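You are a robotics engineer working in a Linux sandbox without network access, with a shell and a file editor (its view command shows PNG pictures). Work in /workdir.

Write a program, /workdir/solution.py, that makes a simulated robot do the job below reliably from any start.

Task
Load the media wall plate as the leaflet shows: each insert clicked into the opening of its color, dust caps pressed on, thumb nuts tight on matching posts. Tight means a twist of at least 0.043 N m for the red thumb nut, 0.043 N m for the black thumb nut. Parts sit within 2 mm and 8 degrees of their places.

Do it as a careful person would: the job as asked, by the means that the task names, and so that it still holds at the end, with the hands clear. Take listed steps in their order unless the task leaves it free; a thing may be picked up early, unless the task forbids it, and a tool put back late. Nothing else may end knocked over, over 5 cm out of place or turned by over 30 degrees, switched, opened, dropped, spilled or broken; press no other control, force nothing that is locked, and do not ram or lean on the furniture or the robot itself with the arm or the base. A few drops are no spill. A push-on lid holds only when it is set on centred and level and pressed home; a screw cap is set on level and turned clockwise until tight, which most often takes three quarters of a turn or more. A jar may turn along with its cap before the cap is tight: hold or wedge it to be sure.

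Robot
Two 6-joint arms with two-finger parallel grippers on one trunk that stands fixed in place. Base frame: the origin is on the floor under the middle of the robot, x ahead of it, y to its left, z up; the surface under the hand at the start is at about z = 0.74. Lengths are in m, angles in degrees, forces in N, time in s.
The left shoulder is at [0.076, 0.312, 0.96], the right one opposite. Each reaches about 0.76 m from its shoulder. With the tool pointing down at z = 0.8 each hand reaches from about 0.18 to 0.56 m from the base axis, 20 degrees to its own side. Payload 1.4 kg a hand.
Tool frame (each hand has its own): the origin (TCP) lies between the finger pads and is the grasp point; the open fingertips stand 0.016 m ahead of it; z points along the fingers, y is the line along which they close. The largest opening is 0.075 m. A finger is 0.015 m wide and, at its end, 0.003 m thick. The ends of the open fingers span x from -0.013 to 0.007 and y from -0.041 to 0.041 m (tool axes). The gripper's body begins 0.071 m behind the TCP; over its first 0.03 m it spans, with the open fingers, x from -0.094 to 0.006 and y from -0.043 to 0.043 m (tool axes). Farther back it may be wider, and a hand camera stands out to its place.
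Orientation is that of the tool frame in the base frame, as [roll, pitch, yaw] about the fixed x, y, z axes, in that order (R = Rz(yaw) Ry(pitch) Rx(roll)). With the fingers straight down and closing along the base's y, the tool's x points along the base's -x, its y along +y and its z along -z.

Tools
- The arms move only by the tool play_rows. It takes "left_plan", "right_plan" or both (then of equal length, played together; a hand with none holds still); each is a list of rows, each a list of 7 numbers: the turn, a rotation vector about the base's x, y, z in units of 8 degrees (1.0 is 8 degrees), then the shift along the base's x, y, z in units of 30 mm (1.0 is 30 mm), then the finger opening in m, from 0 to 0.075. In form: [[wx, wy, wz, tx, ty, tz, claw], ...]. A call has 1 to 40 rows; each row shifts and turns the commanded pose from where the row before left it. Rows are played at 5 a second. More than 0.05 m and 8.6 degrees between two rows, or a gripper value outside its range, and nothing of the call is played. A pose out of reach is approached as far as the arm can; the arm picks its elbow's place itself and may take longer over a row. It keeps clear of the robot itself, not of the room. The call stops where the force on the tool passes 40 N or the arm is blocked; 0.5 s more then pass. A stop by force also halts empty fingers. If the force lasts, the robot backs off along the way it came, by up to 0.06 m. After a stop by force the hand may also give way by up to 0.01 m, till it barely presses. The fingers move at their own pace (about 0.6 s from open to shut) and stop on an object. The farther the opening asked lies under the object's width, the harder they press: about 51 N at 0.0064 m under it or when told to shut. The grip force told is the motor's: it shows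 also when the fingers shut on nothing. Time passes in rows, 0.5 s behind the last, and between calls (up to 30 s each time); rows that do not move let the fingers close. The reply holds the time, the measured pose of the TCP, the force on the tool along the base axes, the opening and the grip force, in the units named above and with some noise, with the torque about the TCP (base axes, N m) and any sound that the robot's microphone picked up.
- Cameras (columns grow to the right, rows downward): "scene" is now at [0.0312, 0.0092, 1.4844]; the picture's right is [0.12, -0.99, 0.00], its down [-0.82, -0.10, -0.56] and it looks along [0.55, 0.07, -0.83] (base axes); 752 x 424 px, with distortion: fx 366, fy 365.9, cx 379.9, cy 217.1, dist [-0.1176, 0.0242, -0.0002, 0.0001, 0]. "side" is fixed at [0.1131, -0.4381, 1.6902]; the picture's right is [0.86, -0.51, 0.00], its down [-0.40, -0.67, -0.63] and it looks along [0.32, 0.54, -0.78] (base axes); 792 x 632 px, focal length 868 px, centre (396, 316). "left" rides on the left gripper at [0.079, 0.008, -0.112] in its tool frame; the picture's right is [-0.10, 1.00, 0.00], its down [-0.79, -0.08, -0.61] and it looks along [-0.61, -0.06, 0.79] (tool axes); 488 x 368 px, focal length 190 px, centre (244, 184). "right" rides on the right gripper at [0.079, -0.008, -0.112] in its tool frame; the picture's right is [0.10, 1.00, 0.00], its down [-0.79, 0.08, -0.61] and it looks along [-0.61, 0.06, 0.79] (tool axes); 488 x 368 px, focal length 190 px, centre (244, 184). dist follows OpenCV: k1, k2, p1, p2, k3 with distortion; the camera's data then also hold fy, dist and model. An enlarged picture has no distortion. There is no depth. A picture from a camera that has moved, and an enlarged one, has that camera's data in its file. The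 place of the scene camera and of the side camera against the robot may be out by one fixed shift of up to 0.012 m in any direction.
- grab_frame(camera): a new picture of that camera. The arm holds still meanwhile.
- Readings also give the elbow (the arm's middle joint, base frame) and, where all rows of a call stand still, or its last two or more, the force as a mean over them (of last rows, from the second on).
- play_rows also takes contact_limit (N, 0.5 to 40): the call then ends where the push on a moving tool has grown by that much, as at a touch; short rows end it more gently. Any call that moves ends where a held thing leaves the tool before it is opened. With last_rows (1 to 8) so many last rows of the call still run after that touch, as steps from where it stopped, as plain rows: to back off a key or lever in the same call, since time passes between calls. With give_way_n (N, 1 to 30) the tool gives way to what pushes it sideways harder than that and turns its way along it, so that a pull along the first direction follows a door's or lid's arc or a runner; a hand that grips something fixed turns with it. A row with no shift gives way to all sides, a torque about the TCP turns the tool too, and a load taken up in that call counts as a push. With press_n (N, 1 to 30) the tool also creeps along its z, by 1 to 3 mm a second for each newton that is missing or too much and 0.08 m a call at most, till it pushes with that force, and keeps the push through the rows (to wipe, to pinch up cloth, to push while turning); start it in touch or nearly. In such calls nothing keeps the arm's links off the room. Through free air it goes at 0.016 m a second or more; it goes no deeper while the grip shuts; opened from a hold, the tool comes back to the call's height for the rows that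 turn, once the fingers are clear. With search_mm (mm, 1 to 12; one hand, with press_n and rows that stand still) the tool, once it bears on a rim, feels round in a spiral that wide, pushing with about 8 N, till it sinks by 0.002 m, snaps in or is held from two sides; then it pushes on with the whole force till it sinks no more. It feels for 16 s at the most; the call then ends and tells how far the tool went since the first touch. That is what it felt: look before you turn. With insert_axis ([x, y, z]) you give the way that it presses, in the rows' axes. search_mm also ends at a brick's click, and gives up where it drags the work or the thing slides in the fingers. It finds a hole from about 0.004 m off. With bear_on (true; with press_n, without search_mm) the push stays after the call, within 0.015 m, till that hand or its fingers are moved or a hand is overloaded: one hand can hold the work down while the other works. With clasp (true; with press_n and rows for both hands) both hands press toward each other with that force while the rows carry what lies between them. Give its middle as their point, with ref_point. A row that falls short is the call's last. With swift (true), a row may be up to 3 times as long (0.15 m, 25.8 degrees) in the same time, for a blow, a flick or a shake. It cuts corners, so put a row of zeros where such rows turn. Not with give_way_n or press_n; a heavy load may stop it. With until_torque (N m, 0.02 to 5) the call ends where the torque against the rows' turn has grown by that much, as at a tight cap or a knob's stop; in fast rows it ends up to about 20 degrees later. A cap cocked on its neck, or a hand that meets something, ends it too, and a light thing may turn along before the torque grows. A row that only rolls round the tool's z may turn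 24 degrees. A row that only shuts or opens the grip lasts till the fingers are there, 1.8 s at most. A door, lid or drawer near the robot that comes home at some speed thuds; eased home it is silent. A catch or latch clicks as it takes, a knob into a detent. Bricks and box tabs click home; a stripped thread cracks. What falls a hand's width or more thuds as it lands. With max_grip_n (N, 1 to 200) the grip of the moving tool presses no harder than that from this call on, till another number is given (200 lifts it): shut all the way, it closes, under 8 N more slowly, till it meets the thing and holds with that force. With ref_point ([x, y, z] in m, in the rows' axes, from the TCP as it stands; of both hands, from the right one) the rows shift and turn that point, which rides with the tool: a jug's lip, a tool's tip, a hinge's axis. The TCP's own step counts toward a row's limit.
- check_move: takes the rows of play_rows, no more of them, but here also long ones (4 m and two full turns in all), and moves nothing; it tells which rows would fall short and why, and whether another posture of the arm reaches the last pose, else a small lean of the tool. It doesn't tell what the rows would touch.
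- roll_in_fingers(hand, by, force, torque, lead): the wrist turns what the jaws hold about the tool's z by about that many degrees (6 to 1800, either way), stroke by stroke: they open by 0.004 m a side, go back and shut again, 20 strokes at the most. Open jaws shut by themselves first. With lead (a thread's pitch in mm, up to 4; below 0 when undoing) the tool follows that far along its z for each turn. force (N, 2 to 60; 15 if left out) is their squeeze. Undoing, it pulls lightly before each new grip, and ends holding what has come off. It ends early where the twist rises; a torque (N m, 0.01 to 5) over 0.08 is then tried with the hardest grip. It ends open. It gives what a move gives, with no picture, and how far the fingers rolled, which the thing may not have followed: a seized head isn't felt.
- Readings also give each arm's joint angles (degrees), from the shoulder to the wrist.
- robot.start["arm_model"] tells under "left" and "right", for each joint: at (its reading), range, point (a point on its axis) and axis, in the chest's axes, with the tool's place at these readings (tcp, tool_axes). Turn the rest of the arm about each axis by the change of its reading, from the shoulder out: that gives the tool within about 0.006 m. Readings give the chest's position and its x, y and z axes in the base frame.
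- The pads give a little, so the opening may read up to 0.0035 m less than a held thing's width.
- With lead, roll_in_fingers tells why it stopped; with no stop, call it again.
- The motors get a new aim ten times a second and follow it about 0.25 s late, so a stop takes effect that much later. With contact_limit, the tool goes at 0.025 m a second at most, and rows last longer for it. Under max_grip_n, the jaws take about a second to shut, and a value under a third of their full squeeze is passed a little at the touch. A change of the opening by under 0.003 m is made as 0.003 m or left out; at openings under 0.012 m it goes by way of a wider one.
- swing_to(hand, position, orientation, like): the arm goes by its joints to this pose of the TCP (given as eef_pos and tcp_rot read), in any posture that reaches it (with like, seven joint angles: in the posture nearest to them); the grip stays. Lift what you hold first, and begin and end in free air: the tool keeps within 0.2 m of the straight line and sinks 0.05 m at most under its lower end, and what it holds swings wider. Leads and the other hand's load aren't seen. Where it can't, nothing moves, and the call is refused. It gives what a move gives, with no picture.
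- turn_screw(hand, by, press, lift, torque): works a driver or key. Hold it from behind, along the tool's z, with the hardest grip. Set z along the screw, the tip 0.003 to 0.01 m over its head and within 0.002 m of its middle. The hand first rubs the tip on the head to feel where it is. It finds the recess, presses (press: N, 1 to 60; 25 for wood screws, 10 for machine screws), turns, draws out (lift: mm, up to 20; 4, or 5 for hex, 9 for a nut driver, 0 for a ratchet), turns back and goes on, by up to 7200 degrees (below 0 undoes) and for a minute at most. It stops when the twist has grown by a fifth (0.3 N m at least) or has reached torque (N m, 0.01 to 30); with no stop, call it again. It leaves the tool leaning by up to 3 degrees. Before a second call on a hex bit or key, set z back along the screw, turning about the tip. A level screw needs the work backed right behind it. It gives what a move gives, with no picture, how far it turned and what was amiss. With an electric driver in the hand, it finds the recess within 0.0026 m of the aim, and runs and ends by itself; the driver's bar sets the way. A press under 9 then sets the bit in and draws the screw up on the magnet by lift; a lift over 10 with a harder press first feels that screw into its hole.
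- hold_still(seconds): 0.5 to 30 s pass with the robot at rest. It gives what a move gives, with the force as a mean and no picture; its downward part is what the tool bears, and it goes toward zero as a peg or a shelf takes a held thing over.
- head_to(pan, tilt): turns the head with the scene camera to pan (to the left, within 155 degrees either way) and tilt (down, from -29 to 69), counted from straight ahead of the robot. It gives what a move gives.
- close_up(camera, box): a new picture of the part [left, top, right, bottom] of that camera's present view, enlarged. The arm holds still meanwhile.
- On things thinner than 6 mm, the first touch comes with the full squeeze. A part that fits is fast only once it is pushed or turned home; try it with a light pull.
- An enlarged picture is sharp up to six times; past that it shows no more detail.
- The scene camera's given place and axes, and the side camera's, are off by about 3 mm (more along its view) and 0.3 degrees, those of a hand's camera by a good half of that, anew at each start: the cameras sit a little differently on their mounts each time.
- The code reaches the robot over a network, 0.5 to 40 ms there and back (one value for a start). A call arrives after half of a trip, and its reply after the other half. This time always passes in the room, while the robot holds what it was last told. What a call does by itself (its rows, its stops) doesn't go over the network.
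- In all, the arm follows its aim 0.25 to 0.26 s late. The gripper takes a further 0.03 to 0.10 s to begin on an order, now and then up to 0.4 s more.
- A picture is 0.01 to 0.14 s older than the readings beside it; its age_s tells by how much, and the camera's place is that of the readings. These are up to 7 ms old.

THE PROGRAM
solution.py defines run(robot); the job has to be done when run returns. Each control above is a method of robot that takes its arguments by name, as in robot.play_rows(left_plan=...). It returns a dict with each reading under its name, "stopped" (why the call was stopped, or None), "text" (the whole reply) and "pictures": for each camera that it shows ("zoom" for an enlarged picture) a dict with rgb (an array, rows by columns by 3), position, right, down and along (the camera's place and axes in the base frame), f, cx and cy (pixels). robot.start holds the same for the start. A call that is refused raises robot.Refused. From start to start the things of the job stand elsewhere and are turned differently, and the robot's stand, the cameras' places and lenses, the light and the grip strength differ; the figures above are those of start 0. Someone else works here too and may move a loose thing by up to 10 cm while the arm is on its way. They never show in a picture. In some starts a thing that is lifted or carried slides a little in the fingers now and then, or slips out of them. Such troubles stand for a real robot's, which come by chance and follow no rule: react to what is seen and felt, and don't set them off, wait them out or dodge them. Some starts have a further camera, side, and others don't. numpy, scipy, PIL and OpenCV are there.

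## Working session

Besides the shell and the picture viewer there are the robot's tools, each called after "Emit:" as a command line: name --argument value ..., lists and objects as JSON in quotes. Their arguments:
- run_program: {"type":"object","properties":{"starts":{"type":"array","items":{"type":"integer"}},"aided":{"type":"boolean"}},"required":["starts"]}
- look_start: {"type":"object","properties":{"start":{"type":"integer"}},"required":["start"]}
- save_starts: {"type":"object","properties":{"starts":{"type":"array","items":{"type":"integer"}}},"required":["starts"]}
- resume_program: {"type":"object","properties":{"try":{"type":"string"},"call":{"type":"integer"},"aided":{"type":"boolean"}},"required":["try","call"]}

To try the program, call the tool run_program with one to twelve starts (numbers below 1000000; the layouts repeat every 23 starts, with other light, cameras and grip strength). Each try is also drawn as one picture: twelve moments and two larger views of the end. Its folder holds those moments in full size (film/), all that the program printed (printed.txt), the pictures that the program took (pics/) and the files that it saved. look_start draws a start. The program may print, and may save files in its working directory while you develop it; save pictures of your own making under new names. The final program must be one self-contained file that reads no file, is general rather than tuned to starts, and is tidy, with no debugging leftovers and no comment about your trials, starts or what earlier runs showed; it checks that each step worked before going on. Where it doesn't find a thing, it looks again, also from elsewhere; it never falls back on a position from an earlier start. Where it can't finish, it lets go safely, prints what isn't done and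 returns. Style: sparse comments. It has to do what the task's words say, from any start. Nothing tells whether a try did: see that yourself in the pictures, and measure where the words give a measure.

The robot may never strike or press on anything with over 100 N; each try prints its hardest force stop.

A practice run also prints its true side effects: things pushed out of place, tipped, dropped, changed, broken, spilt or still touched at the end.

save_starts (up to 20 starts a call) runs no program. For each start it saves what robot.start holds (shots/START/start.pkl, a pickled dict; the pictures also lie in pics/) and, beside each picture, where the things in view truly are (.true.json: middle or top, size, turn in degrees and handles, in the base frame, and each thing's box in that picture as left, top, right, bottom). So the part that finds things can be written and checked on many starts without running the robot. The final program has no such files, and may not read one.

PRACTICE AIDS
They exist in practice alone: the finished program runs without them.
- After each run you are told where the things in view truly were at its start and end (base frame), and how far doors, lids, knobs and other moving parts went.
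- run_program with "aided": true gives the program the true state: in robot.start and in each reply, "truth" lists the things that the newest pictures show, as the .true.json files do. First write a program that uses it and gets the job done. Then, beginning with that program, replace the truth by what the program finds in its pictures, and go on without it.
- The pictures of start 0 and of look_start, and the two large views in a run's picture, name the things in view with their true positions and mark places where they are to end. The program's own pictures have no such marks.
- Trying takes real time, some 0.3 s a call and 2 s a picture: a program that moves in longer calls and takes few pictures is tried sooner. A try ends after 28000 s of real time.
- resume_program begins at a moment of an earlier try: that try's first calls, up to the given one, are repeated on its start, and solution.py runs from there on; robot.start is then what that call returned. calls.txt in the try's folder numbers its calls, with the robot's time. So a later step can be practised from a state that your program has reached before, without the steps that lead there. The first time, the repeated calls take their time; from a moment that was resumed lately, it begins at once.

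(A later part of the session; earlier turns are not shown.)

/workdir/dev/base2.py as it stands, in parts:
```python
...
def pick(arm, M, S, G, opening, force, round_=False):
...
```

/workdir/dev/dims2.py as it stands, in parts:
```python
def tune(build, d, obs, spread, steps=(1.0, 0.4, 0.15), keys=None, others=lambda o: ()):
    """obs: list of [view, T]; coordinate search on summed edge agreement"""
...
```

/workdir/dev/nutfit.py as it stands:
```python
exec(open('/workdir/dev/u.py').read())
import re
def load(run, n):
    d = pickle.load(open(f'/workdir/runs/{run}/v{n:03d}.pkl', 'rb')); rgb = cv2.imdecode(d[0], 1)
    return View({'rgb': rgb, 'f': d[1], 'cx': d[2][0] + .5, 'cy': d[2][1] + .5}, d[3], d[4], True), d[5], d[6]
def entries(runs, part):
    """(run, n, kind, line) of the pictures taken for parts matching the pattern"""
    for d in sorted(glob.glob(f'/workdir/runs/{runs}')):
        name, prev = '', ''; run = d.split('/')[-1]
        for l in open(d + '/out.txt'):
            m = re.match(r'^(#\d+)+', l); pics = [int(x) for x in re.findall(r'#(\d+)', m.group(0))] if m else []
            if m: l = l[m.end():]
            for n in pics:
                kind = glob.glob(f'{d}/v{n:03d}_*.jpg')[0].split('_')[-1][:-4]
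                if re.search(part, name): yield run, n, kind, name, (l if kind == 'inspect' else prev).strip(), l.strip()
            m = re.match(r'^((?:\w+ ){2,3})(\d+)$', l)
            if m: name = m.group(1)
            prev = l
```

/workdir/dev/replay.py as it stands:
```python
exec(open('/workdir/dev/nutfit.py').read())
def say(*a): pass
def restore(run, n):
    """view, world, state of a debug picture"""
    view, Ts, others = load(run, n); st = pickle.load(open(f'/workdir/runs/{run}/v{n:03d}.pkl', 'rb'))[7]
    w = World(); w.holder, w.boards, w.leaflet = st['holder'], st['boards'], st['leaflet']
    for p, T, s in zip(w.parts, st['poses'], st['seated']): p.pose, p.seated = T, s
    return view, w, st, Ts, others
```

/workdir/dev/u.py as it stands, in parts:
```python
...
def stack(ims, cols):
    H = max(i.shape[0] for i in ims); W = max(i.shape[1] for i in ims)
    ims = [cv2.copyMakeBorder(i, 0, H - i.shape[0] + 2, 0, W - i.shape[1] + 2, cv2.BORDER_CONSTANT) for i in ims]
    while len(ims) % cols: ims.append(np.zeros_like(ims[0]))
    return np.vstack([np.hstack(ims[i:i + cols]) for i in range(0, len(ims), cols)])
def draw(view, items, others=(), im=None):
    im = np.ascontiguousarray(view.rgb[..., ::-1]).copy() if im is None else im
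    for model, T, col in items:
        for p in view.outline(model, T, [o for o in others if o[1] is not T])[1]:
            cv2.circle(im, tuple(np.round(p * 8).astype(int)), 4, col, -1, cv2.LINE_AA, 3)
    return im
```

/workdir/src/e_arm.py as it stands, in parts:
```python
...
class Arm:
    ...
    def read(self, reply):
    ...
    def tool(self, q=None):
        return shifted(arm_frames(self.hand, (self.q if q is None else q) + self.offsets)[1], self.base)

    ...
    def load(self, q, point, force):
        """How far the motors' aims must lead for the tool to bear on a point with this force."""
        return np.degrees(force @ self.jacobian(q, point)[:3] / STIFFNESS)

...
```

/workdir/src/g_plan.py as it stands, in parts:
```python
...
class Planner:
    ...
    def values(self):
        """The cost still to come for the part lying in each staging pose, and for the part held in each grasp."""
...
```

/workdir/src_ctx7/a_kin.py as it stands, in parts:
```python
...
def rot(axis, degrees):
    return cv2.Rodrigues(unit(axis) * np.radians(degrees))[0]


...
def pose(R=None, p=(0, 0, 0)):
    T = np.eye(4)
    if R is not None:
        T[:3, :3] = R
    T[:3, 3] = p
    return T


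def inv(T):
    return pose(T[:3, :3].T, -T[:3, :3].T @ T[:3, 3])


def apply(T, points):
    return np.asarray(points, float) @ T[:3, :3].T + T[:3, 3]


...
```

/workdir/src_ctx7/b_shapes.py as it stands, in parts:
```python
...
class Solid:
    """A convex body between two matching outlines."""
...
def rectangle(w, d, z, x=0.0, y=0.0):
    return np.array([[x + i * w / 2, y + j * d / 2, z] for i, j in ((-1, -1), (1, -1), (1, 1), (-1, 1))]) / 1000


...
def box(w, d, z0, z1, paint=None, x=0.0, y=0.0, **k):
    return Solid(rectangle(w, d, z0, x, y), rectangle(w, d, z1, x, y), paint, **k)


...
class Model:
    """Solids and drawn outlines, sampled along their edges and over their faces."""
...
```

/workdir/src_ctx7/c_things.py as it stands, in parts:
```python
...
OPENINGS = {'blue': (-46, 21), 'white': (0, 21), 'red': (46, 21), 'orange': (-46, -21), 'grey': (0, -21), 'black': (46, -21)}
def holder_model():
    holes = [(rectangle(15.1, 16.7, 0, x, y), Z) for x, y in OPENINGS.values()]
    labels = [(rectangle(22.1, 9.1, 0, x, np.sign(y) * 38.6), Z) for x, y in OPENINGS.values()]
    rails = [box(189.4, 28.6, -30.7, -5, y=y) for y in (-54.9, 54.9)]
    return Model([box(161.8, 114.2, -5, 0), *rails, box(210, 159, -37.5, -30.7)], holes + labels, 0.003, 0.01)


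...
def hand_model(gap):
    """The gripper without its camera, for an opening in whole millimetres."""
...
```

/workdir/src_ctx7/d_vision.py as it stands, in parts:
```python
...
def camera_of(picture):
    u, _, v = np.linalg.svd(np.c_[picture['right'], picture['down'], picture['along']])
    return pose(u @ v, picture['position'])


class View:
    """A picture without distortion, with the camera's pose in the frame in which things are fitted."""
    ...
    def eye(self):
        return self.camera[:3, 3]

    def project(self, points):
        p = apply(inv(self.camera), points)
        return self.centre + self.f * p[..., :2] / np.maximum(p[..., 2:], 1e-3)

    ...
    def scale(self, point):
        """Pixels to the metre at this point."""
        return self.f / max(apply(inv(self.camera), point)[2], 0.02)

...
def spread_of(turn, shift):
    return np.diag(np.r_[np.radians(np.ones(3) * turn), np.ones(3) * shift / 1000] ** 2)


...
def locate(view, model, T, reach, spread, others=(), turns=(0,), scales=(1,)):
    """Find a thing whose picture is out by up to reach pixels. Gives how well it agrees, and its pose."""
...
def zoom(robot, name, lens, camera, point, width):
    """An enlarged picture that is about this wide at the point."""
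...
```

View /tmp/m.png

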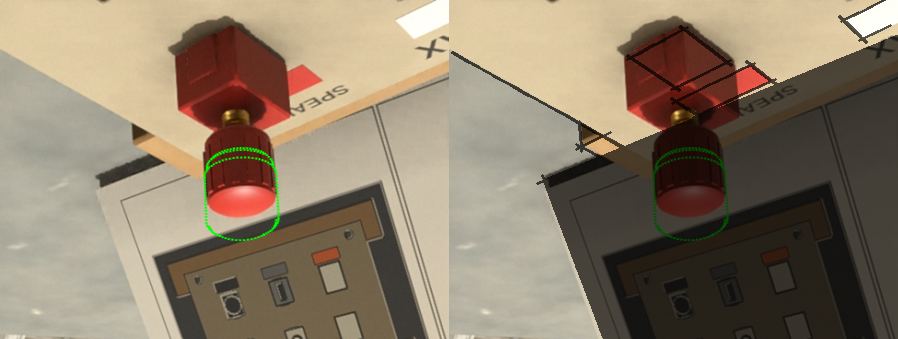

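```bash
cd /workdir && cat src/c_things.py; cat src/b_shapes.py
```

```text
# ---------------------------------------------------------------- the things of the job

TABLE, BOARD_TOP, RACK_TOP, PLATE_TOP = 0.74, 0.752, 0.776, 0.78
OPENINGS = {'blue': (-46, 21), 'white': (0, 21), 'red': (46, 21), 'orange': (-46, -21), 'grey': (0, -21), 'black': (46, -21)}


def holder_model():
    holes = [(rectangle(15.1, 16.7, 0, x, y), Z) for x, y in OPENINGS.values()]
    labels = [(rectangle(22.1, 9.1, 0, x, np.sign(y) * 38.6), Z) for x, y in OPENINGS.values()]
    rails = [box(189.4, 28.6, -30.7, -5, y=y) for y in (-54.9, 54.9)]
    return Model([box(161.8, 114.2, -5, 0), *rails, box(210, 159, -37.5, -30.7)], holes + labels, 0.003, 0.01)


def board_model():
    pockets = [(rectangle(15.9, 17.5, 24, x, 33), Z) for x in (-50, 0, 50)]
    return Model([box(160, 120, -12, 0), box(150, 40, 0, 24, y=33)], pockets, 0.003, 0.01)


def leaflet_model():
    lean = rot(X, 59)
    card = Solid(rectangle(420, 300, -3, y=150) @ lean.T, rectangle(420, 300, 0, y=150) @ lean.T)
    frames = [rectangle(400, 132, 0, 0, 207), rectangle(90, 68, 0, 150, 65)]
    return Model([card], [(frame @ lean.T, lean[:, 2]) for frame in frames], 0.006, 0.05)


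def insert_model(paint, height, extras=(), outlines=(), width=16.6):
    nose = [box(14.5, 16.4, -7.5, 0, paint), Solid(rectangle(11.8, 13.4, -9), rectangle(14.5, 16.4, -7.5), paint)]
    return Model([box(width, 20.6, 0, height, paint), box(7.9, 21.5, 0.3, 9.2, paint), *nose, *extras], outlines)


def jack_model(paint):
    return insert_model(paint, 14, [box(3.5, 18, 14, 22, 'white', x=x) for x in (-5, 5)])


def coupler_model():
    return insert_model('grey', 24, [box(5.4, 14.8, 24, 24.3, 'hole', edges=False)], [(rectangle(5.4, 14.8, 24.3), Z)])


def post_model(paint):
    return insert_model(paint, 14, [rod(10.2, -20, -9, 'brass'), rod(8.5, -21, -20, 'brass', 10.2),
                                    rod(5.8, 14, 24.7, 'brass'), rod(5.8, 24.7, 25.9, 'brass', 4.2)], width=16.8)


def coax_model():
    return insert_model('white', 13.1, [rod(9.2, -18.2, -9, 'brass'), rod(7.7, -19.2, -18.2, 'brass', 9.2),
                                        rod(9.2, 13.1, 24, 'brass'), rod(9.2, 24, 25, 'brass', 7.7)])


def cap_model():
    walls = [box(2.1, 23.2, 0, 8, 'white', x=x) for x in (-8.15, 8.15)] + [box(14.2, 2.1, 0, 8, 'white', y=y) for y in (-10.55, 10.55)]
    return Model([box(18.4, 23.2, 8, 10.9, 'white'), Solid(rectangle(18.4, 23.2, 10.9), rectangle(17.2, 22, 11.5), 'white'), *walls])


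def nut_model(paint):
    body = [rod(13.7, 0, 0.8, paint, 14.9), rod(14.9, 0.8, 14.9, paint, edges='outline'), rod(16.1, 2.9, 14, paint, edges='outline')]
    ends = [rod(14.9, 14.9, 16, paint, 11.6, edges='outline'), rod(6.7, -0.3, 0, 'hole', edges=False)]
    return Model(body + ends, [(circle(6.7, -0.3), -Z)], 0.0007, 0.0013)


NUT_MOUTH = Wire([circle(6.7, 0)[np.arange(-1, 20)]], 2)


def finger_outline(gap):
    tips = [[(4.5, s * (gap / 2 + t), 16.6) for t in (0.6, 2)] for s in (-1, 1)]
    backs = [[(7.6, s * (gap / 2 + t), z) for t, z in ((1.45, 12.6), (6.4, -15.3), (13.95, -33.4))] for s in (-1, 1)]
    return Wire([np.array(line) / 1000 for line in tips + backs])


# Sections of a finger: z, least x, most x and thickness in the tool frame (mm).
FINGER = np.array([(16.5, 1, 5.5, 2), (9, -8, 7, 3), (-15, -28, 7, 6.4), (-42, -58, 7, 17), (-52, -93, 7, 21), (-62, -94, 7, 25)])
HOUSING = [box(101, 88, -88, -62, x=-43.5, edges=False), box(60, 60, -200, -88, x=-44, edges=False),
           box(90, 24, -128, -108, x=30, edges=False), box(26, 40, -134, -106, x=86, edges=False)]
EYE, PAD = np.array([0.079, 0, -0.112]), np.array([0.002, 0, 0.012])
TRUNK = Model([box(360, 940, 740, 860, edges=False), box(260, 400, 860, 1500, edges=False)], spots=1)


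@functools.lru_cache(None)
def hand_model(gap):
    """The gripper without its camera, for an opening in whole millimetres."""
    solids = []
    for s in (-1, 1):
        rings = [np.array([[a, gap / 2, z], [b, gap / 2, z], [b, gap / 2 + t, z], [a, gap / 2 + t, z]]) * [1e-3, s * 1e-3, 1e-3]
                 for z, a, b, t in FINGER]
        solids += [Solid(u, v, edges=False) for u, v in zip(rings, rings[1:])]
    return Model(solids + HOUSING[:2], spots=1)


@functools.lru_cache(None)
def hand_points(shut, wide, fine=True):
    """Points over the room that the gripper takes between two openings (mm), and the margin that each needs."""
    points = []
    for z in (16.5, 13, 9, 4, -2, -8, -15, -24, -33, -42, -52, -62) if fine else FINGER[:, 0]:
        a, b, t = (np.interp(-z, -FINGER[:, 0], FINGER[:, i]) for i in (1, 2, 3))
        xs = np.linspace(a, b, 2 + fine * int((b - a) / (7 - 0.12 * z)))
        ys = np.linspace(wide / 2 + t, shut / 2, 3 if fine else 1)
        points += [(x / 1000, s * y / 1000, z / 1000) for x in xs for y in ys for s in (-1, 1)]
    for solid in HOUSING:
        points += itertools.product(*np.linspace(solid.points.min(0), solid.points.max(0), 3 if fine else 2).T)
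    points = np.array(points)
    return points, 0.0005 + 0.032 * np.linalg.norm((points - [0.003, 0, 0.016]) * [1, 0, 1], axis=1)


# ---------------------------------------------------------------- shapes


class Solid:
    """A convex body between two matching outlines."""

    def __init__(self, low, high, paint=None, round_=False, edges=True):
        low, high = np.asarray(low, float), np.asarray(high, float)
        n = len(low)
        self.points, self.paint = np.vstack([low, high]), paint
        self.middle = self.points.mean(0)
        self.radius = np.linalg.norm(self.points - self.middle, axis=1).max()
        self.faces = [[i, (i + 1) % n, n + (i + 1) % n, n + i] for i in range(n)] + [list(range(n)), list(range(n, 2 * n))]
        normals = []
        for face in self.faces:
            p = self.points[face]
            normal = unit(np.cross(p - p.mean(0), np.roll(p, -1, 0) - p.mean(0)).sum(0))
            normals.append(normal if normal @ (p.mean(0) - self.middle) > 0 else -normal)
        self.normals = np.array(normals)
        self.levels = (self.points @ self.normals.T).max(0)
        self.edges = []
        for i in range(n if edges else 0):
            j = (i + 1) % n
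            self.edges += [(low[i], high[i], normals[(i - 1) % n], normals[i], round_),
                           (low[i], low[j], normals[i], normals[n], edges == 'outline'),
                           (high[i], high[j], normals[i], normals[n + 1], edges == 'outline')]

    def pierced(self, points, ways, first, last):
        """Where lines through the points enter and leave the body, within these bounds."""
        rate = ways @ self.normals.T
        t = (self.levels - points @ self.normals.T) / np.where(np.abs(rate) < 1e-12, 1e-12, rate)
        return np.where(rate < 0, t, first).max(-1), np.where(rate >= 0, t, last).min(-1)

    def hides(self, points, eye):
        enter, leave = self.pierced(points, eye - points, 0, 1)
        return (leave - enter) * np.linalg.norm(eye - points, axis=1) > 3e-4

    def distance(self, points):
        return (points @ self.normals.T - self.levels).max(-1)


def rectangle(w, d, z, x=0.0, y=0.0):
    return np.array([[x + i * w / 2, y + j * d / 2, z] for i, j in ((-1, -1), (1, -1), (1, 1), (-1, 1))]) / 1000


def circle(d, z, x=0.0, y=0.0, n=20):
    a = np.arange(n) * 2 * np.pi / n
    return np.c_[x + d / 2 * np.cos(a), y + d / 2 * np.sin(a), np.full(n, z)] / 1000


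def box(w, d, z0, z1, paint=None, x=0.0, y=0.0, **k):
    return Solid(rectangle(w, d, z0, x, y), rectangle(w, d, z1, x, y), paint, **k)


def rod(d, z0, z1, paint=None, top=None, **k):
    return Solid(circle(d, z0), circle(top or d, z1), paint, round_=True, **k)


class Model:
    """Solids and drawn outlines, sampled along their edges and over their faces."""

    def __init__(self, solids, outlines=(), step=0.001, spots=None):
        self.solids, self.outlines, self.step = solids, [outline for outline, _ in outlines], step
        self.points = np.vstack([s.points for s in solids])
        self.low, self.high = self.points.min(0), self.points.max(0)
        self.middle = (self.low + self.high) / 2
        self.radius = np.linalg.norm(self.points - self.middle, axis=1).max()
        edges = [e for s in solids for e in s.edges]
        for outline, normal in outlines:
            edges += [(a, b, normal, normal, False) for a, b in zip(outline, np.roll(outline, -1, 0))]
        rows = []
        for a, b, na, nb, smooth in edges:
            n = max(1, int(np.linalg.norm(b - a) / step))
            rows += [[*(a + (b - a) * (i + 0.5) / n), *unit(b - a), *na, *nb, smooth] for i in range(n)]
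        rows = np.array(rows).reshape(-1, 13)
        rows = rows[np.sort(np.unique(np.round(rows[:, :3], 5), axis=0, return_index=True)[1])]
        rows = rows[self.distance(rows[:, :3]) > -5e-5]
        self.at, self.way, self.na, self.nb = (rows[:, i:i + 3] for i in (0, 3, 6, 9))
        self.smooth = rows[:, 12] > 0
        self.spacing = spots or 2 * step
        self.spot, self.spot_normal, self.spot_paint = self.cover(self.spacing)

    def cover(self, step):
        rng, points, normals, paints = np.random.default_rng(0), [], [], []
        for s in self.solids:
            for face, normal in zip(s.faces, s.normals):
                p = s.points[face]
                area = np.linalg.norm(np.cross(p - p[0], np.roll(p, -1, 0) - p[0]).sum(0)) / 2
                for _ in range(int(area / step ** 2 + rng.random())):
                    i, u, v = rng.integers(len(p)), rng.random(), np.sqrt(rng.random())
                    q = p.mean(0) + 0.9 * v * (u * p[i] + (1 - u) * p[i - 1] - p.mean(0))
                    points.append(q), normals.append(normal), paints.append(s.paint or '')
        points, normals = np.array(points).reshape(-1, 3), np.array(normals).reshape(-1, 3)
        free = self.distance(points + 2e-4 * normals) > 0
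        return points[free], normals[free], np.array(paints)[free]

    def distance(self, points):
        return np.min([s.distance(points) for s in self.solids], axis=0)

    def hides(self, points, eye):
        hidden = np.zeros(len(points), bool)
        for s in self.solids:
            hidden |= s.hides(points, eye)
        return hidden

    def edges_seen(self, eye):
        ray = eye - self.at
        ray /= np.linalg.norm(ray, axis=1)[:, None]
        a, b = (self.na * ray).sum(1), (self.nb * ray).sum(1)
        outline = (a > 0) != (b > 0)
        i = np.flatnonzero(outline | (~self.smooth & (np.minimum(a, b) > 0.12)))
        return i[~self.hides(self.at[i] + 5e-5 * (self.na[i] + self.nb[i]), eye)]

    def spots_seen(self, eye):
        ray = eye - self.spot
        facing = (self.spot_normal * ray).sum(1) / np.linalg.norm(ray, axis=1)
        i = np.flatnonzero(facing > 0.15)
        i = i[~self.hides(self.spot[i] + 1e-4 * self.spot_normal[i], eye)]
        return i, facing[i]


class Group:
    """Several placed models, fitted as one."""

    def __init__(self, members, origin):
        self.members = [(model, inv(origin) @ T) for model, T in members]
        self.at = np.vstack([apply(T, model.at) for model, T in self.members])
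        self.way = np.vstack([model.way @ T[:3, :3].T for model, T in self.members])

    def edges_seen(self, eye):
        seen, first = [], 0
        for model, T in self.members:
            i = first + model.edges_seen(apply(inv(T), eye))
            seen.append(i[in_sight(self.at[i], eye, [m for m in self.members if m[1] is not T])])
            first += len(model.at)
        return np.concatenate(seen)


def in_sight(points, eye, others):
    free = np.ones(len(points), bool)
    if len(points):
        middle = points.mean(0)
        reach, line = np.linalg.norm(points - middle, axis=1).max(), unit(eye - middle)
        for model, T in others:
            d = apply(T, model.middle) - middle
            if np.linalg.norm(d - max(d @ line, 0) * line) < reach + model.radius:
                free &= ~model.hides(apply(inv(T), points + 4e-4 * line), apply(inv(T), eye))
    return free


def clearance(points, others, most=0.03):
    """Distance of each point from the nearest of the placed models."""
    flat = points.reshape(-1, 3)
    gap = np.full(len(flat), most)
    for model, T in others:
        local = apply(inv(T), flat)
        near = ((local > model.low - most) & (local < model.high + most)).all(1)
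        if near.any():
            gap[near] = np.minimum(gap[near], model.distance(local[near]))
    return gap.reshape(points.shape[:-1])


class Wire:
    """Lines that are always in view."""

    def __init__(self, lines, samples=14):
        steps = (np.arange(samples)[:, None] + 0.5) / samples
        pairs = [(a, b) for line in lines for a, b in zip(line, line[1:])]
        self.at = np.vstack([a + (b - a) * (0.15 + 0.7 * steps) for a, b in pairs])
        self.way = np.repeat([unit(b - a) for a, b in pairs], samples, axis=0)

    def edges_seen(self, eye):
        return np.arange(len(self.at))
```

```bash
cd /workdir && cat > dev/t_label.py <<'E'
exec(open('/workdir/dev/replay.py').read())
def holder_pics(runs):
    for run,n,kind,name,line,_ in entries(runs,'.'):
        if kind=='holder': yield run,n,float(line.split()[1]) if line.startswith('holder') else 0
def seen_holder(run,n):
    view,w,st,Ts,others=restore(run,n)
    return view,w,st,Ts[0]
if __name__=='__main__':
    ims=[];done=set()
    for run,n,score in holder_pics('029_*'):
        if run in done or score<0.55: continue
        view,w,st,O=seen_holder(run,n)
        if not 0.79<view.eye[2]<0.83: continue
        H=w.holder.copy(); H=pose(O[:3,:3],0*Z)@H; 
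        # refit the holder itself
        H=w.holder
        sc,H=locate(view,w.holder_model,H,0.012*view.scale(H[:3,3]),spread_of(1,4),[])
        e=apply(inv(H),view.eye)
        if e[1]>-0.11 or sc<.45: continue
        done.add(run)
        x,z=np.meshgrid(np.arange(-110,110,0.25),np.arange(5,-45,-0.25))
        uv=view.project(apply(H,np.stack([x,0*x-69.2,z],-1)/1000)).astype(np.float32)
        im=cv2.remap(view.rgb[...,::-1].copy(),uv,None,cv2.INTER_LINEAR)
        for xx in range(-100,101,20): cv2.line(im,(int((xx+110)*4),0),(int((xx+110)*4),12),(0,255,0))
        for zz in range(0,-41,-10): cv2.line(im,(0,int((5-zz)*4)),(20,int((5-zz)*4)),(0,255,0))
        print(run,n,round(sc,2),e); ims.append(im)
    cv2.imwrite('/tmp/m.png',stack(ims[:6],1))
E
python3 dev/t_label.py
```

```text
029_start0 13 0.61 [ 0.04  -0.124  0.03 ]
029_start10 13 0.63 [ 0.053 -0.12   0.028]
029_start11 14 0.6 [ 0.053 -0.122  0.03 ]
029_start12 8 0.61 [ 0.055 -0.126  0.028]
029_start3 13 0.61 [ 0.057 -0.125  0.029]
029_start4 13 0.63 [ 0.053 -0.126  0.032]
029_start7 12 0.54 [ 0.052 -0.123  0.043]
```

View /tmp/m.png

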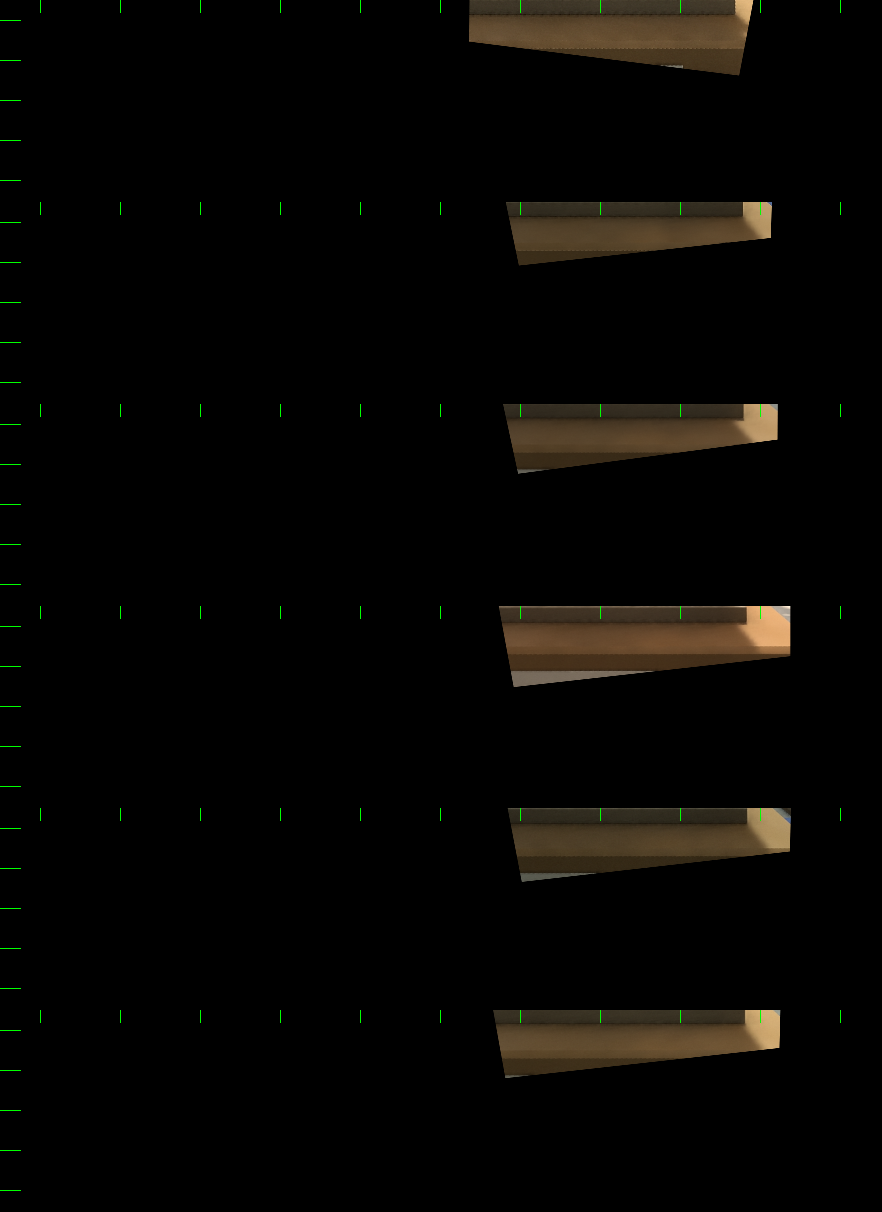

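```bash
cd /workdir && ls runs/029_start11/pics | head -20; python3 - <<'E'
import cv2,glob,numpy as np
fs=sorted(glob.glob('/workdir/runs/029_start11/pics/*.png'))
print(len(fs))
ims=[cv2.resize(cv2.imread(f),(600,440)) for f in fs[10:28] if 'zoom' in f]
print([f.split('/')[-1] for f in fs[10:28]])
ims=ims[2:14:2]
cv2.imwrite('/tmp/m.png',np.vstack([np.hstack(ims[i:i+2]) for i in range(0,6,2)]))
E
```

```text
000_left.json
000_left.png
000_right.json
000_right.png
000_scene.json
000_scene.png
000_side.json
000_side.png
002_left.json
002_left.png
004_right.json
004_right.png
011_scene.json
011_scene.png
012_zoom.json
012_zoom.png
013_zoom.json
013_zoom.png
014_zoom.json
014_zoom.png
153
['015_zoom.png', '016_zoom.png', '017_zoom.png', '018_zoom.png', '019_zoom.png', '020_scene.png', '024_zoom.png', '026_zoom.png', '030_zoom.png', '034_zoom.png', '037_zoom.png', '041_zoom.png', '049_zoom.png', '051_zoom.png', '055_zoom.png', '059_zoom.png', '063_zoom.png', '066_zoom.png']
```

View /tmp/m.png

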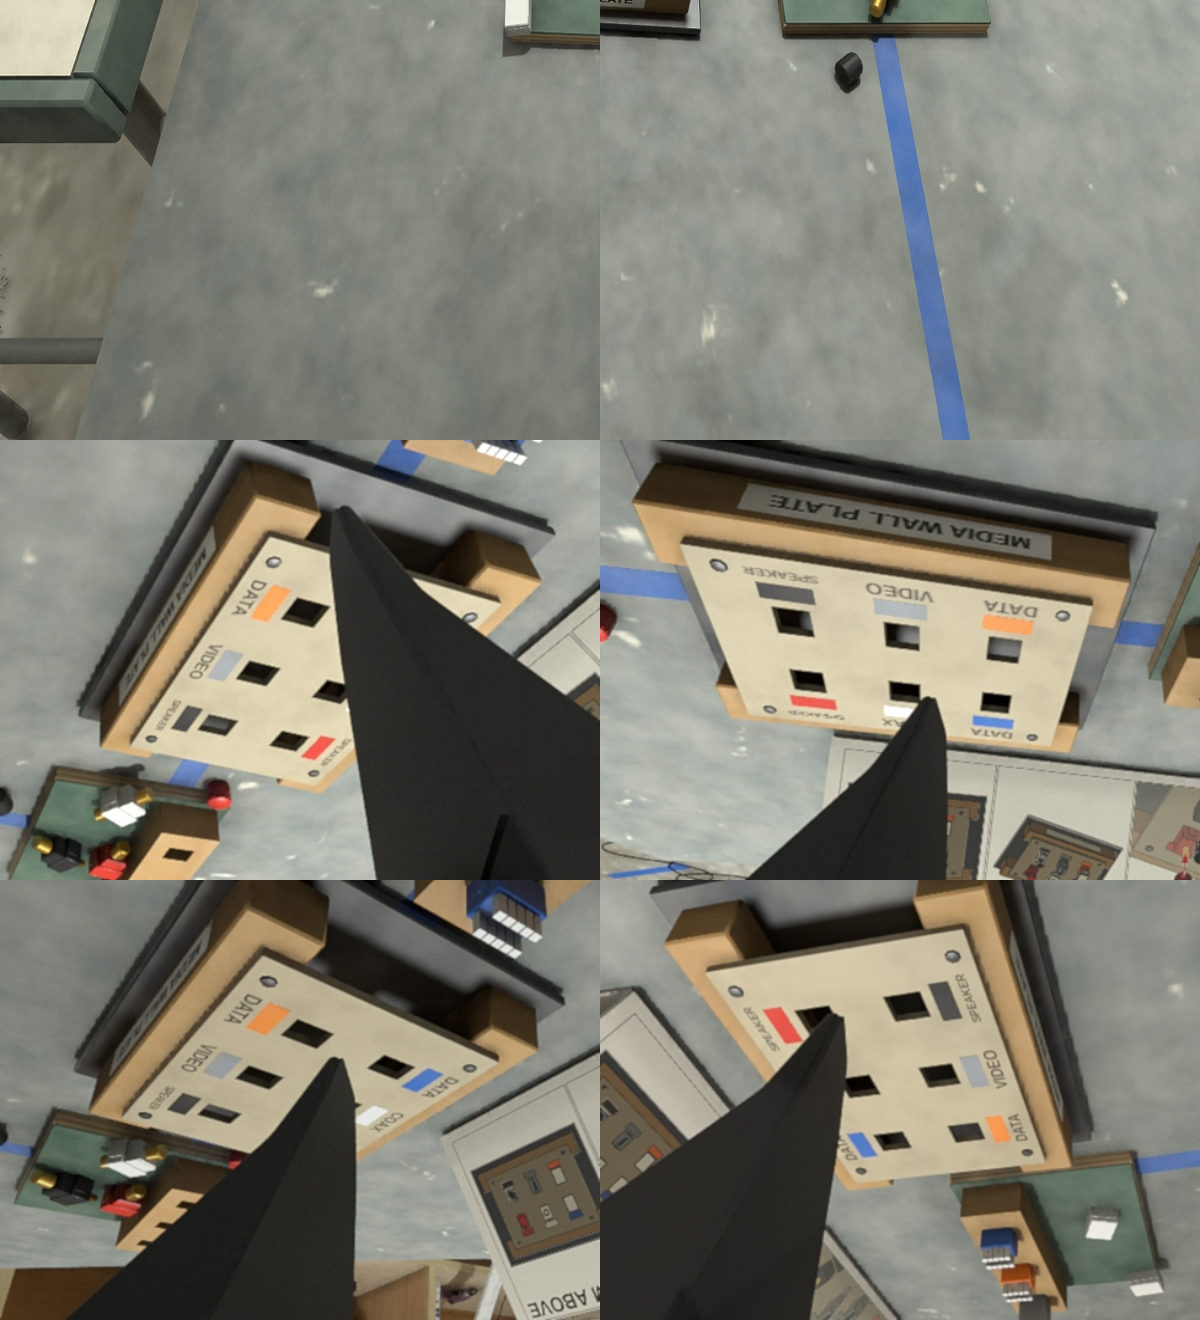

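```bash
cd /workdir && cat dev/dims2.py | head -60
```

```text
def tune(build, d, obs, spread, steps=(1.0, 0.4, 0.15), keys=None, others=lambda o: ()):
    """obs: list of [view, T]; coordinate search on summed edge agreement"""
    def score(d):
        m = build(**d); return sum(o[0].matches(m, o[1], others(o), 1.3).mean() for o in obs) / len(obs)
    for step in steps:
        m = build(**d)
        for o in obs: o[1] = fit([o[0]], m, o[1], spread, others(o), 4)
        best = score(d)
        for k in keys or d:
            for delta in (step, -step, 2 * step, -2 * step, 3 * step, -3 * step):
                e = dict(d); e[k] += delta; s = score(e)
                if s > best: best, d = s, e
        print(round(best, 3), {k: round(v, 2) for k, v in d.items()}, flush=True)
    return d
```

```bash
cd /workdir && cat > dev/t_holder.py <<'E'
exec(open('/workdir/dev/t_label.py').read().split("if __name__")[0]); exec(open('/workdir/dev/dims2.py').read())
def build(pw=161.8,pd=114.2,pt=5,rw=189.4,rd=28.6,ry=54.9,rb=30.7,ch=1.5,bw=210,bd=159,bb=37.5,lw=126,l0=11,l1=27,hw=15.1,hd=16.7):
    holes = [(rectangle(hw, hd, 0, x, y), Z) for x, y in OPENINGS.values()]
    labels = [(rectangle(22.1, 9.1, 0, x, np.sign(y) * 38.6), Z) for x, y in OPENINGS.values()]
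    rails = [s for y in (-ry, ry) for s in (box(rw, rd, -rb, -pt-ch, y=y), Solid(rectangle(rw, rd, -pt-ch, y=y), rectangle(rw-2*ch, rd-2*ch, -pt, y=y)))]
    name = rectangle(lw, l1-l0, ry+rd/2, y=-(l0+l1)/2) @ rot(X, 90).T
    return Model([box(pw, pd, -pt, 0), *rails, box(bw, bd, -bb, -rb)], holes + labels + [(name, -Y)], 0.003, 0.01)
def collect(runs, pick):
    out=[]
    for run,n,score in holder_pics(runs):
        view,w,st,O=seen_holder(run,n)
        if not pick(run,n,score,view): continue
        arms=st['arms']; k=int(np.argmin([np.linalg.norm(a[1][:3,3]-view.eye) for a in arms])); q,tool,gap,pi,held=arms[k]
        oth=[(hand_model(round(1000*gap)),tool)]+([(w.parts[pi].model,tool@held)] if pi is not None else [])+[(p.model,p.pose) for p in w.parts if p.seated]
        out.append([view,w.holder,oth,run,n,score])
    return out
if __name__=='__main__':
    rng=np.random.default_rng(0)
    obs=collect('029_*',lambda run,n,s,v: s>0.5 and rng.random()<(0.2 if v.eye[2]<0.805 else 0.05))
    m=holder_model(); good=[]
    for o in obs:
        sc,o[1]=locate(o[0],m,o[1],0.008*o[0].scale(o[1][:3,3]),spread_of(0.7,3),o[2])
        if sc>0.5: good.append(o)
    print(len(obs),len(good),np.round(sorted(1000*(o[0].eye[2]-.78) for o in good)))
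    pickle.dump(good,open('/tmp/hobs.pkl','wb'))
    low=[o for o in good if o[0].eye[2]<0.80][:6]
    cv2.imwrite('/tmp/m.png',stack([draw(o[0],[(build(),o[1],(0,255,0))],o[2]) for o in low],2))
E
time python3 dev/t_holder.py
```

```text
29 26 [  4.  14.  14.  16.  17.  19.  19.  20.  20.  24.  27.  33.  36.  53.  59.  61.  65.  85.  86.  90.  90.  90. 109. 110. 126. 159.]
real	3m15.140s
user	3m12.719s
sys	0m1.137s
```

View /tmp/m.png

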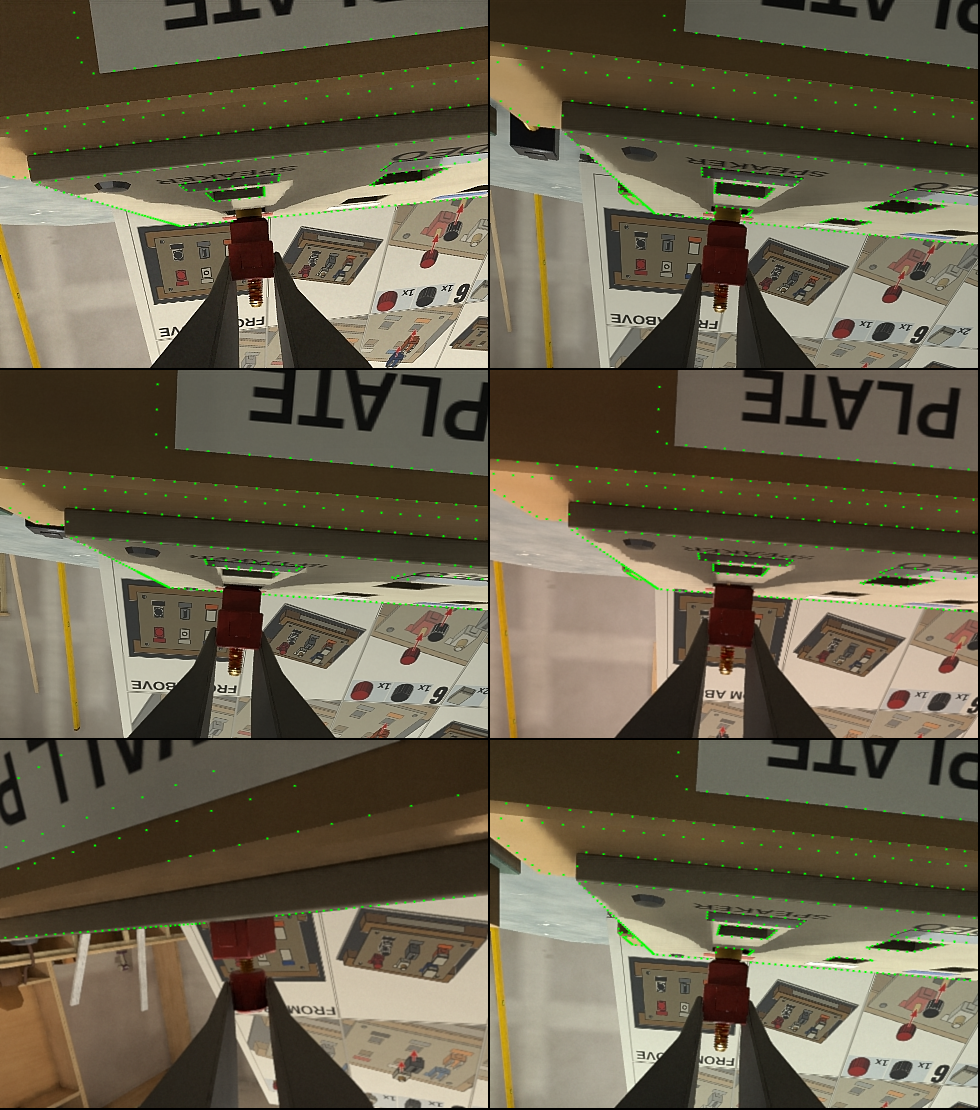

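```bash
cd /workdir && cat > /tmp/t.py <<'E'
exec(open('/workdir/dev/t_holder.py').read().split("if __name__")[0])
obs=[o for o in pickle.load(open('/tmp/hobs.pkl','rb')) if o[0].eye[2]>0.79]
# add calibration pictures
m=holder_model()
for run in ('029_start11','029_start3','029_start16'):
    st=pickle.load(open(f'/workdir/runs/{run}/v001.pkl','rb'))[7]
    for f in sorted(glob.glob(f'/workdir/runs/{run}/pics/0[2-7]*zoom.json'))[:11]:
        j=json.load(open(f)); j['rgb']=cv2.imread(f[:-4]+'png')[...,::-1].copy()
        v=View(j,camera_of(j))
        sc,T=locate(v,m,st['holder'],100,spread_of(5,20),(),(-4,0,4),(0.9,0.95,1,1.05,1.1))
        if sc>0.52: obs.append([v,T,[],run,f,sc])
print(len(obs)); pickle.dump(obs,open('/tmp/hobs2.pkl','wb'))
d=dict(pt=5,rw=189.4,rd=28.6,ry=54.9,rb=30.7,ch=2,bw=210,bd=159,bb=37.5,lw=122,l0=11,l1=27)
d=tune(build,d,obs,spread_of(0.7,2),steps=(0.6,0.3,0.15),others=lambda o:o[2])
low=[o for o in obs if o[0].eye[2]<0.80][:2]+obs[-9::3]+[obs[12]]
cv2.imwrite('/tmp/m.png',stack([draw(o[0],[(build(**d),o[1],(0,255,0))],o[2]) for o in low],2))
E
time python3 /tmp/t.py
```

```text
Traceback (most recent call last):
  File "/tmp/t.py", line 1, in <module>
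    exec(open('/workdir/dev/t_holder.py').read().split("if __name__")[0])
    ~~~~^^^^^^^^^^^^^^^^^^^^^^^^^^^^^^^^^^^^^^^^^^^^^^^^^^^^^^^^^^^^^^^^^
  File "<string>", line 1
    exec(open('/workdir/dev/t_label.py').read().split("
                                                      ^
SyntaxError: unterminated string literal (detected at line 1)

real	0m0.033s
user	0m0.032s
sys	0m0.000s
```

```bash
cd /workdir && sed -i "1s/.*/exec(open('\/workdir\/dev\/t_holder.py').read().split('\\\\nif __name__')[0])/" /tmp/t.py && head -1 /tmp/t.py && time python3 /tmp/t.py
```

```text
exec(open('/workdir/dev/t_holder.py').read().split('\nif __name__')[0])
58
0.669 {'pt': 5, 'rw': 190.0, 'rd': 29.2, 'ry': 54.9, 'rb': 30.7, 'ch': 0.2, 'bw': 209.4, 'bd': 158.4, 'bb': 36.9, 'lw': 120.2, 'l0': 11, 'l1': 27.6}
0.69 {'pt': 5, 'rw': 189.1, 'rd': 29.2, 'ry': 54.9, 'rb': 30.7, 'ch': 0.2, 'bw': 209.4, 'bd': 158.7, 'bb': 36.9, 'lw': 120.2, 'l0': 11, 'l1': 27.3}
0.691 {'pt': 5, 'rw': 188.95, 'rd': 29.2, 'ry': 54.9, 'rb': 30.7, 'ch': 0.2, 'bw': 209.4, 'bd': 158.7, 'bb': 36.9, 'lw': 120.35, 'l0': 11, 'l1': 27.45}
real	1m44.087s
user	1m42.281s
sys	0m1.061s
```

View /tmp/m.png

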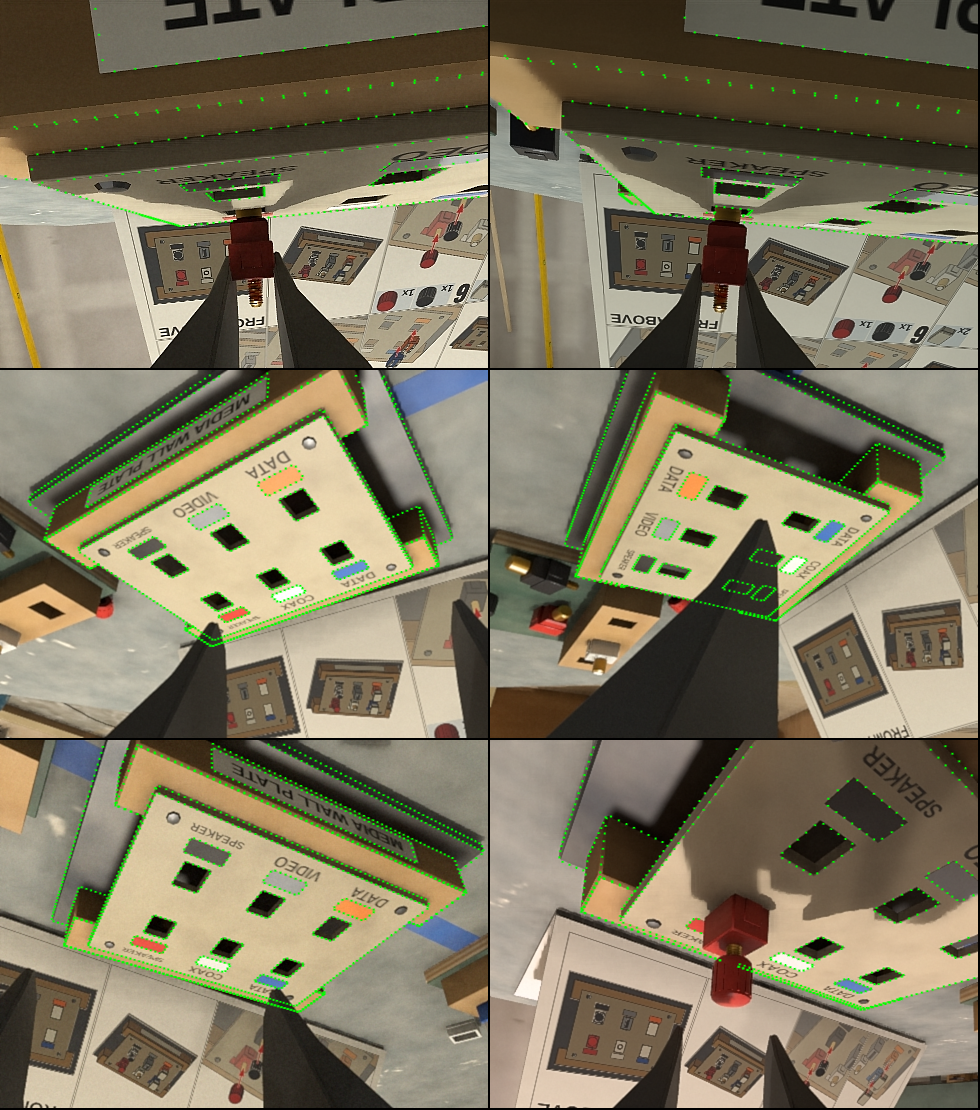

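```bash
cd /workdir && sed -i "s/-pt, y=y)))\]/-pt, y=y), edges='outline'))]/" dev/t_holder.py && cat > /tmp/t.py <<'E'
exec(open('/workdir/dev/t_holder.py').read().split('\nif __name__')[0])
obs=pickle.load(open('/tmp/hobs2.pkl','rb'))
for ch in (1,1.6):
    d=dict(pt=5,rw=190,rd=30,ry=55,rb=31,ch=ch,bw=210,bd=159,bb=37.5,lw=120,l0=11,l1=27.4)
    d=tune(build,d,obs,spread_of(0.7,2),steps=(0.2,0.1),others=lambda o:o[2])
low=[o for o in obs if o[0].eye[2]<0.80][:2]+obs[-9::3][:1]+[obs[12]]
cv2.imwrite('/tmp/m.png',stack([draw(o[0],[(build(**d),o[1],(0,255,0))],o[2]) for o in low],2))
E
time python3 /tmp/t.py
```

```text
0.69 {'pt': 5, 'rw': 189.8, 'rd': 29.8, 'ry': 55, 'rb': 30.8, 'ch': 1, 'bw': 209.8, 'bd': 159.2, 'bb': 37.3, 'lw': 120.2, 'l0': 10.4, 'l1': 27.4}
0.7 {'pt': 5, 'rw': 189.8, 'rd': 29.8, 'ry': 55.1, 'rb': 30.7, 'ch': 1.1, 'bw': 209.7, 'bd': 159.1, 'bb': 37.2, 'lw': 120.2, 'l0': 10.3, 'l1': 27.1}
0.688 {'pt': 5, 'rw': 189.8, 'rd': 29.8, 'ry': 55, 'rb': 31, 'ch': 1.6, 'bw': 209.8, 'bd': 159, 'bb': 37.5, 'lw': 120.2, 'l0': 10.8, 'l1': 27.4}
0.691 {'pt': 5, 'rw': 189.8, 'rd': 29.7, 'ry': 55, 'rb': 30.9, 'ch': 1.6, 'bw': 209.7, 'bd': 158.9, 'bb': 37.4, 'lw': 120.3, 'l0': 10.8, 'l1': 27.4}
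real	2m1.056s
user	2m0.389s
sys	0m0.201s
```

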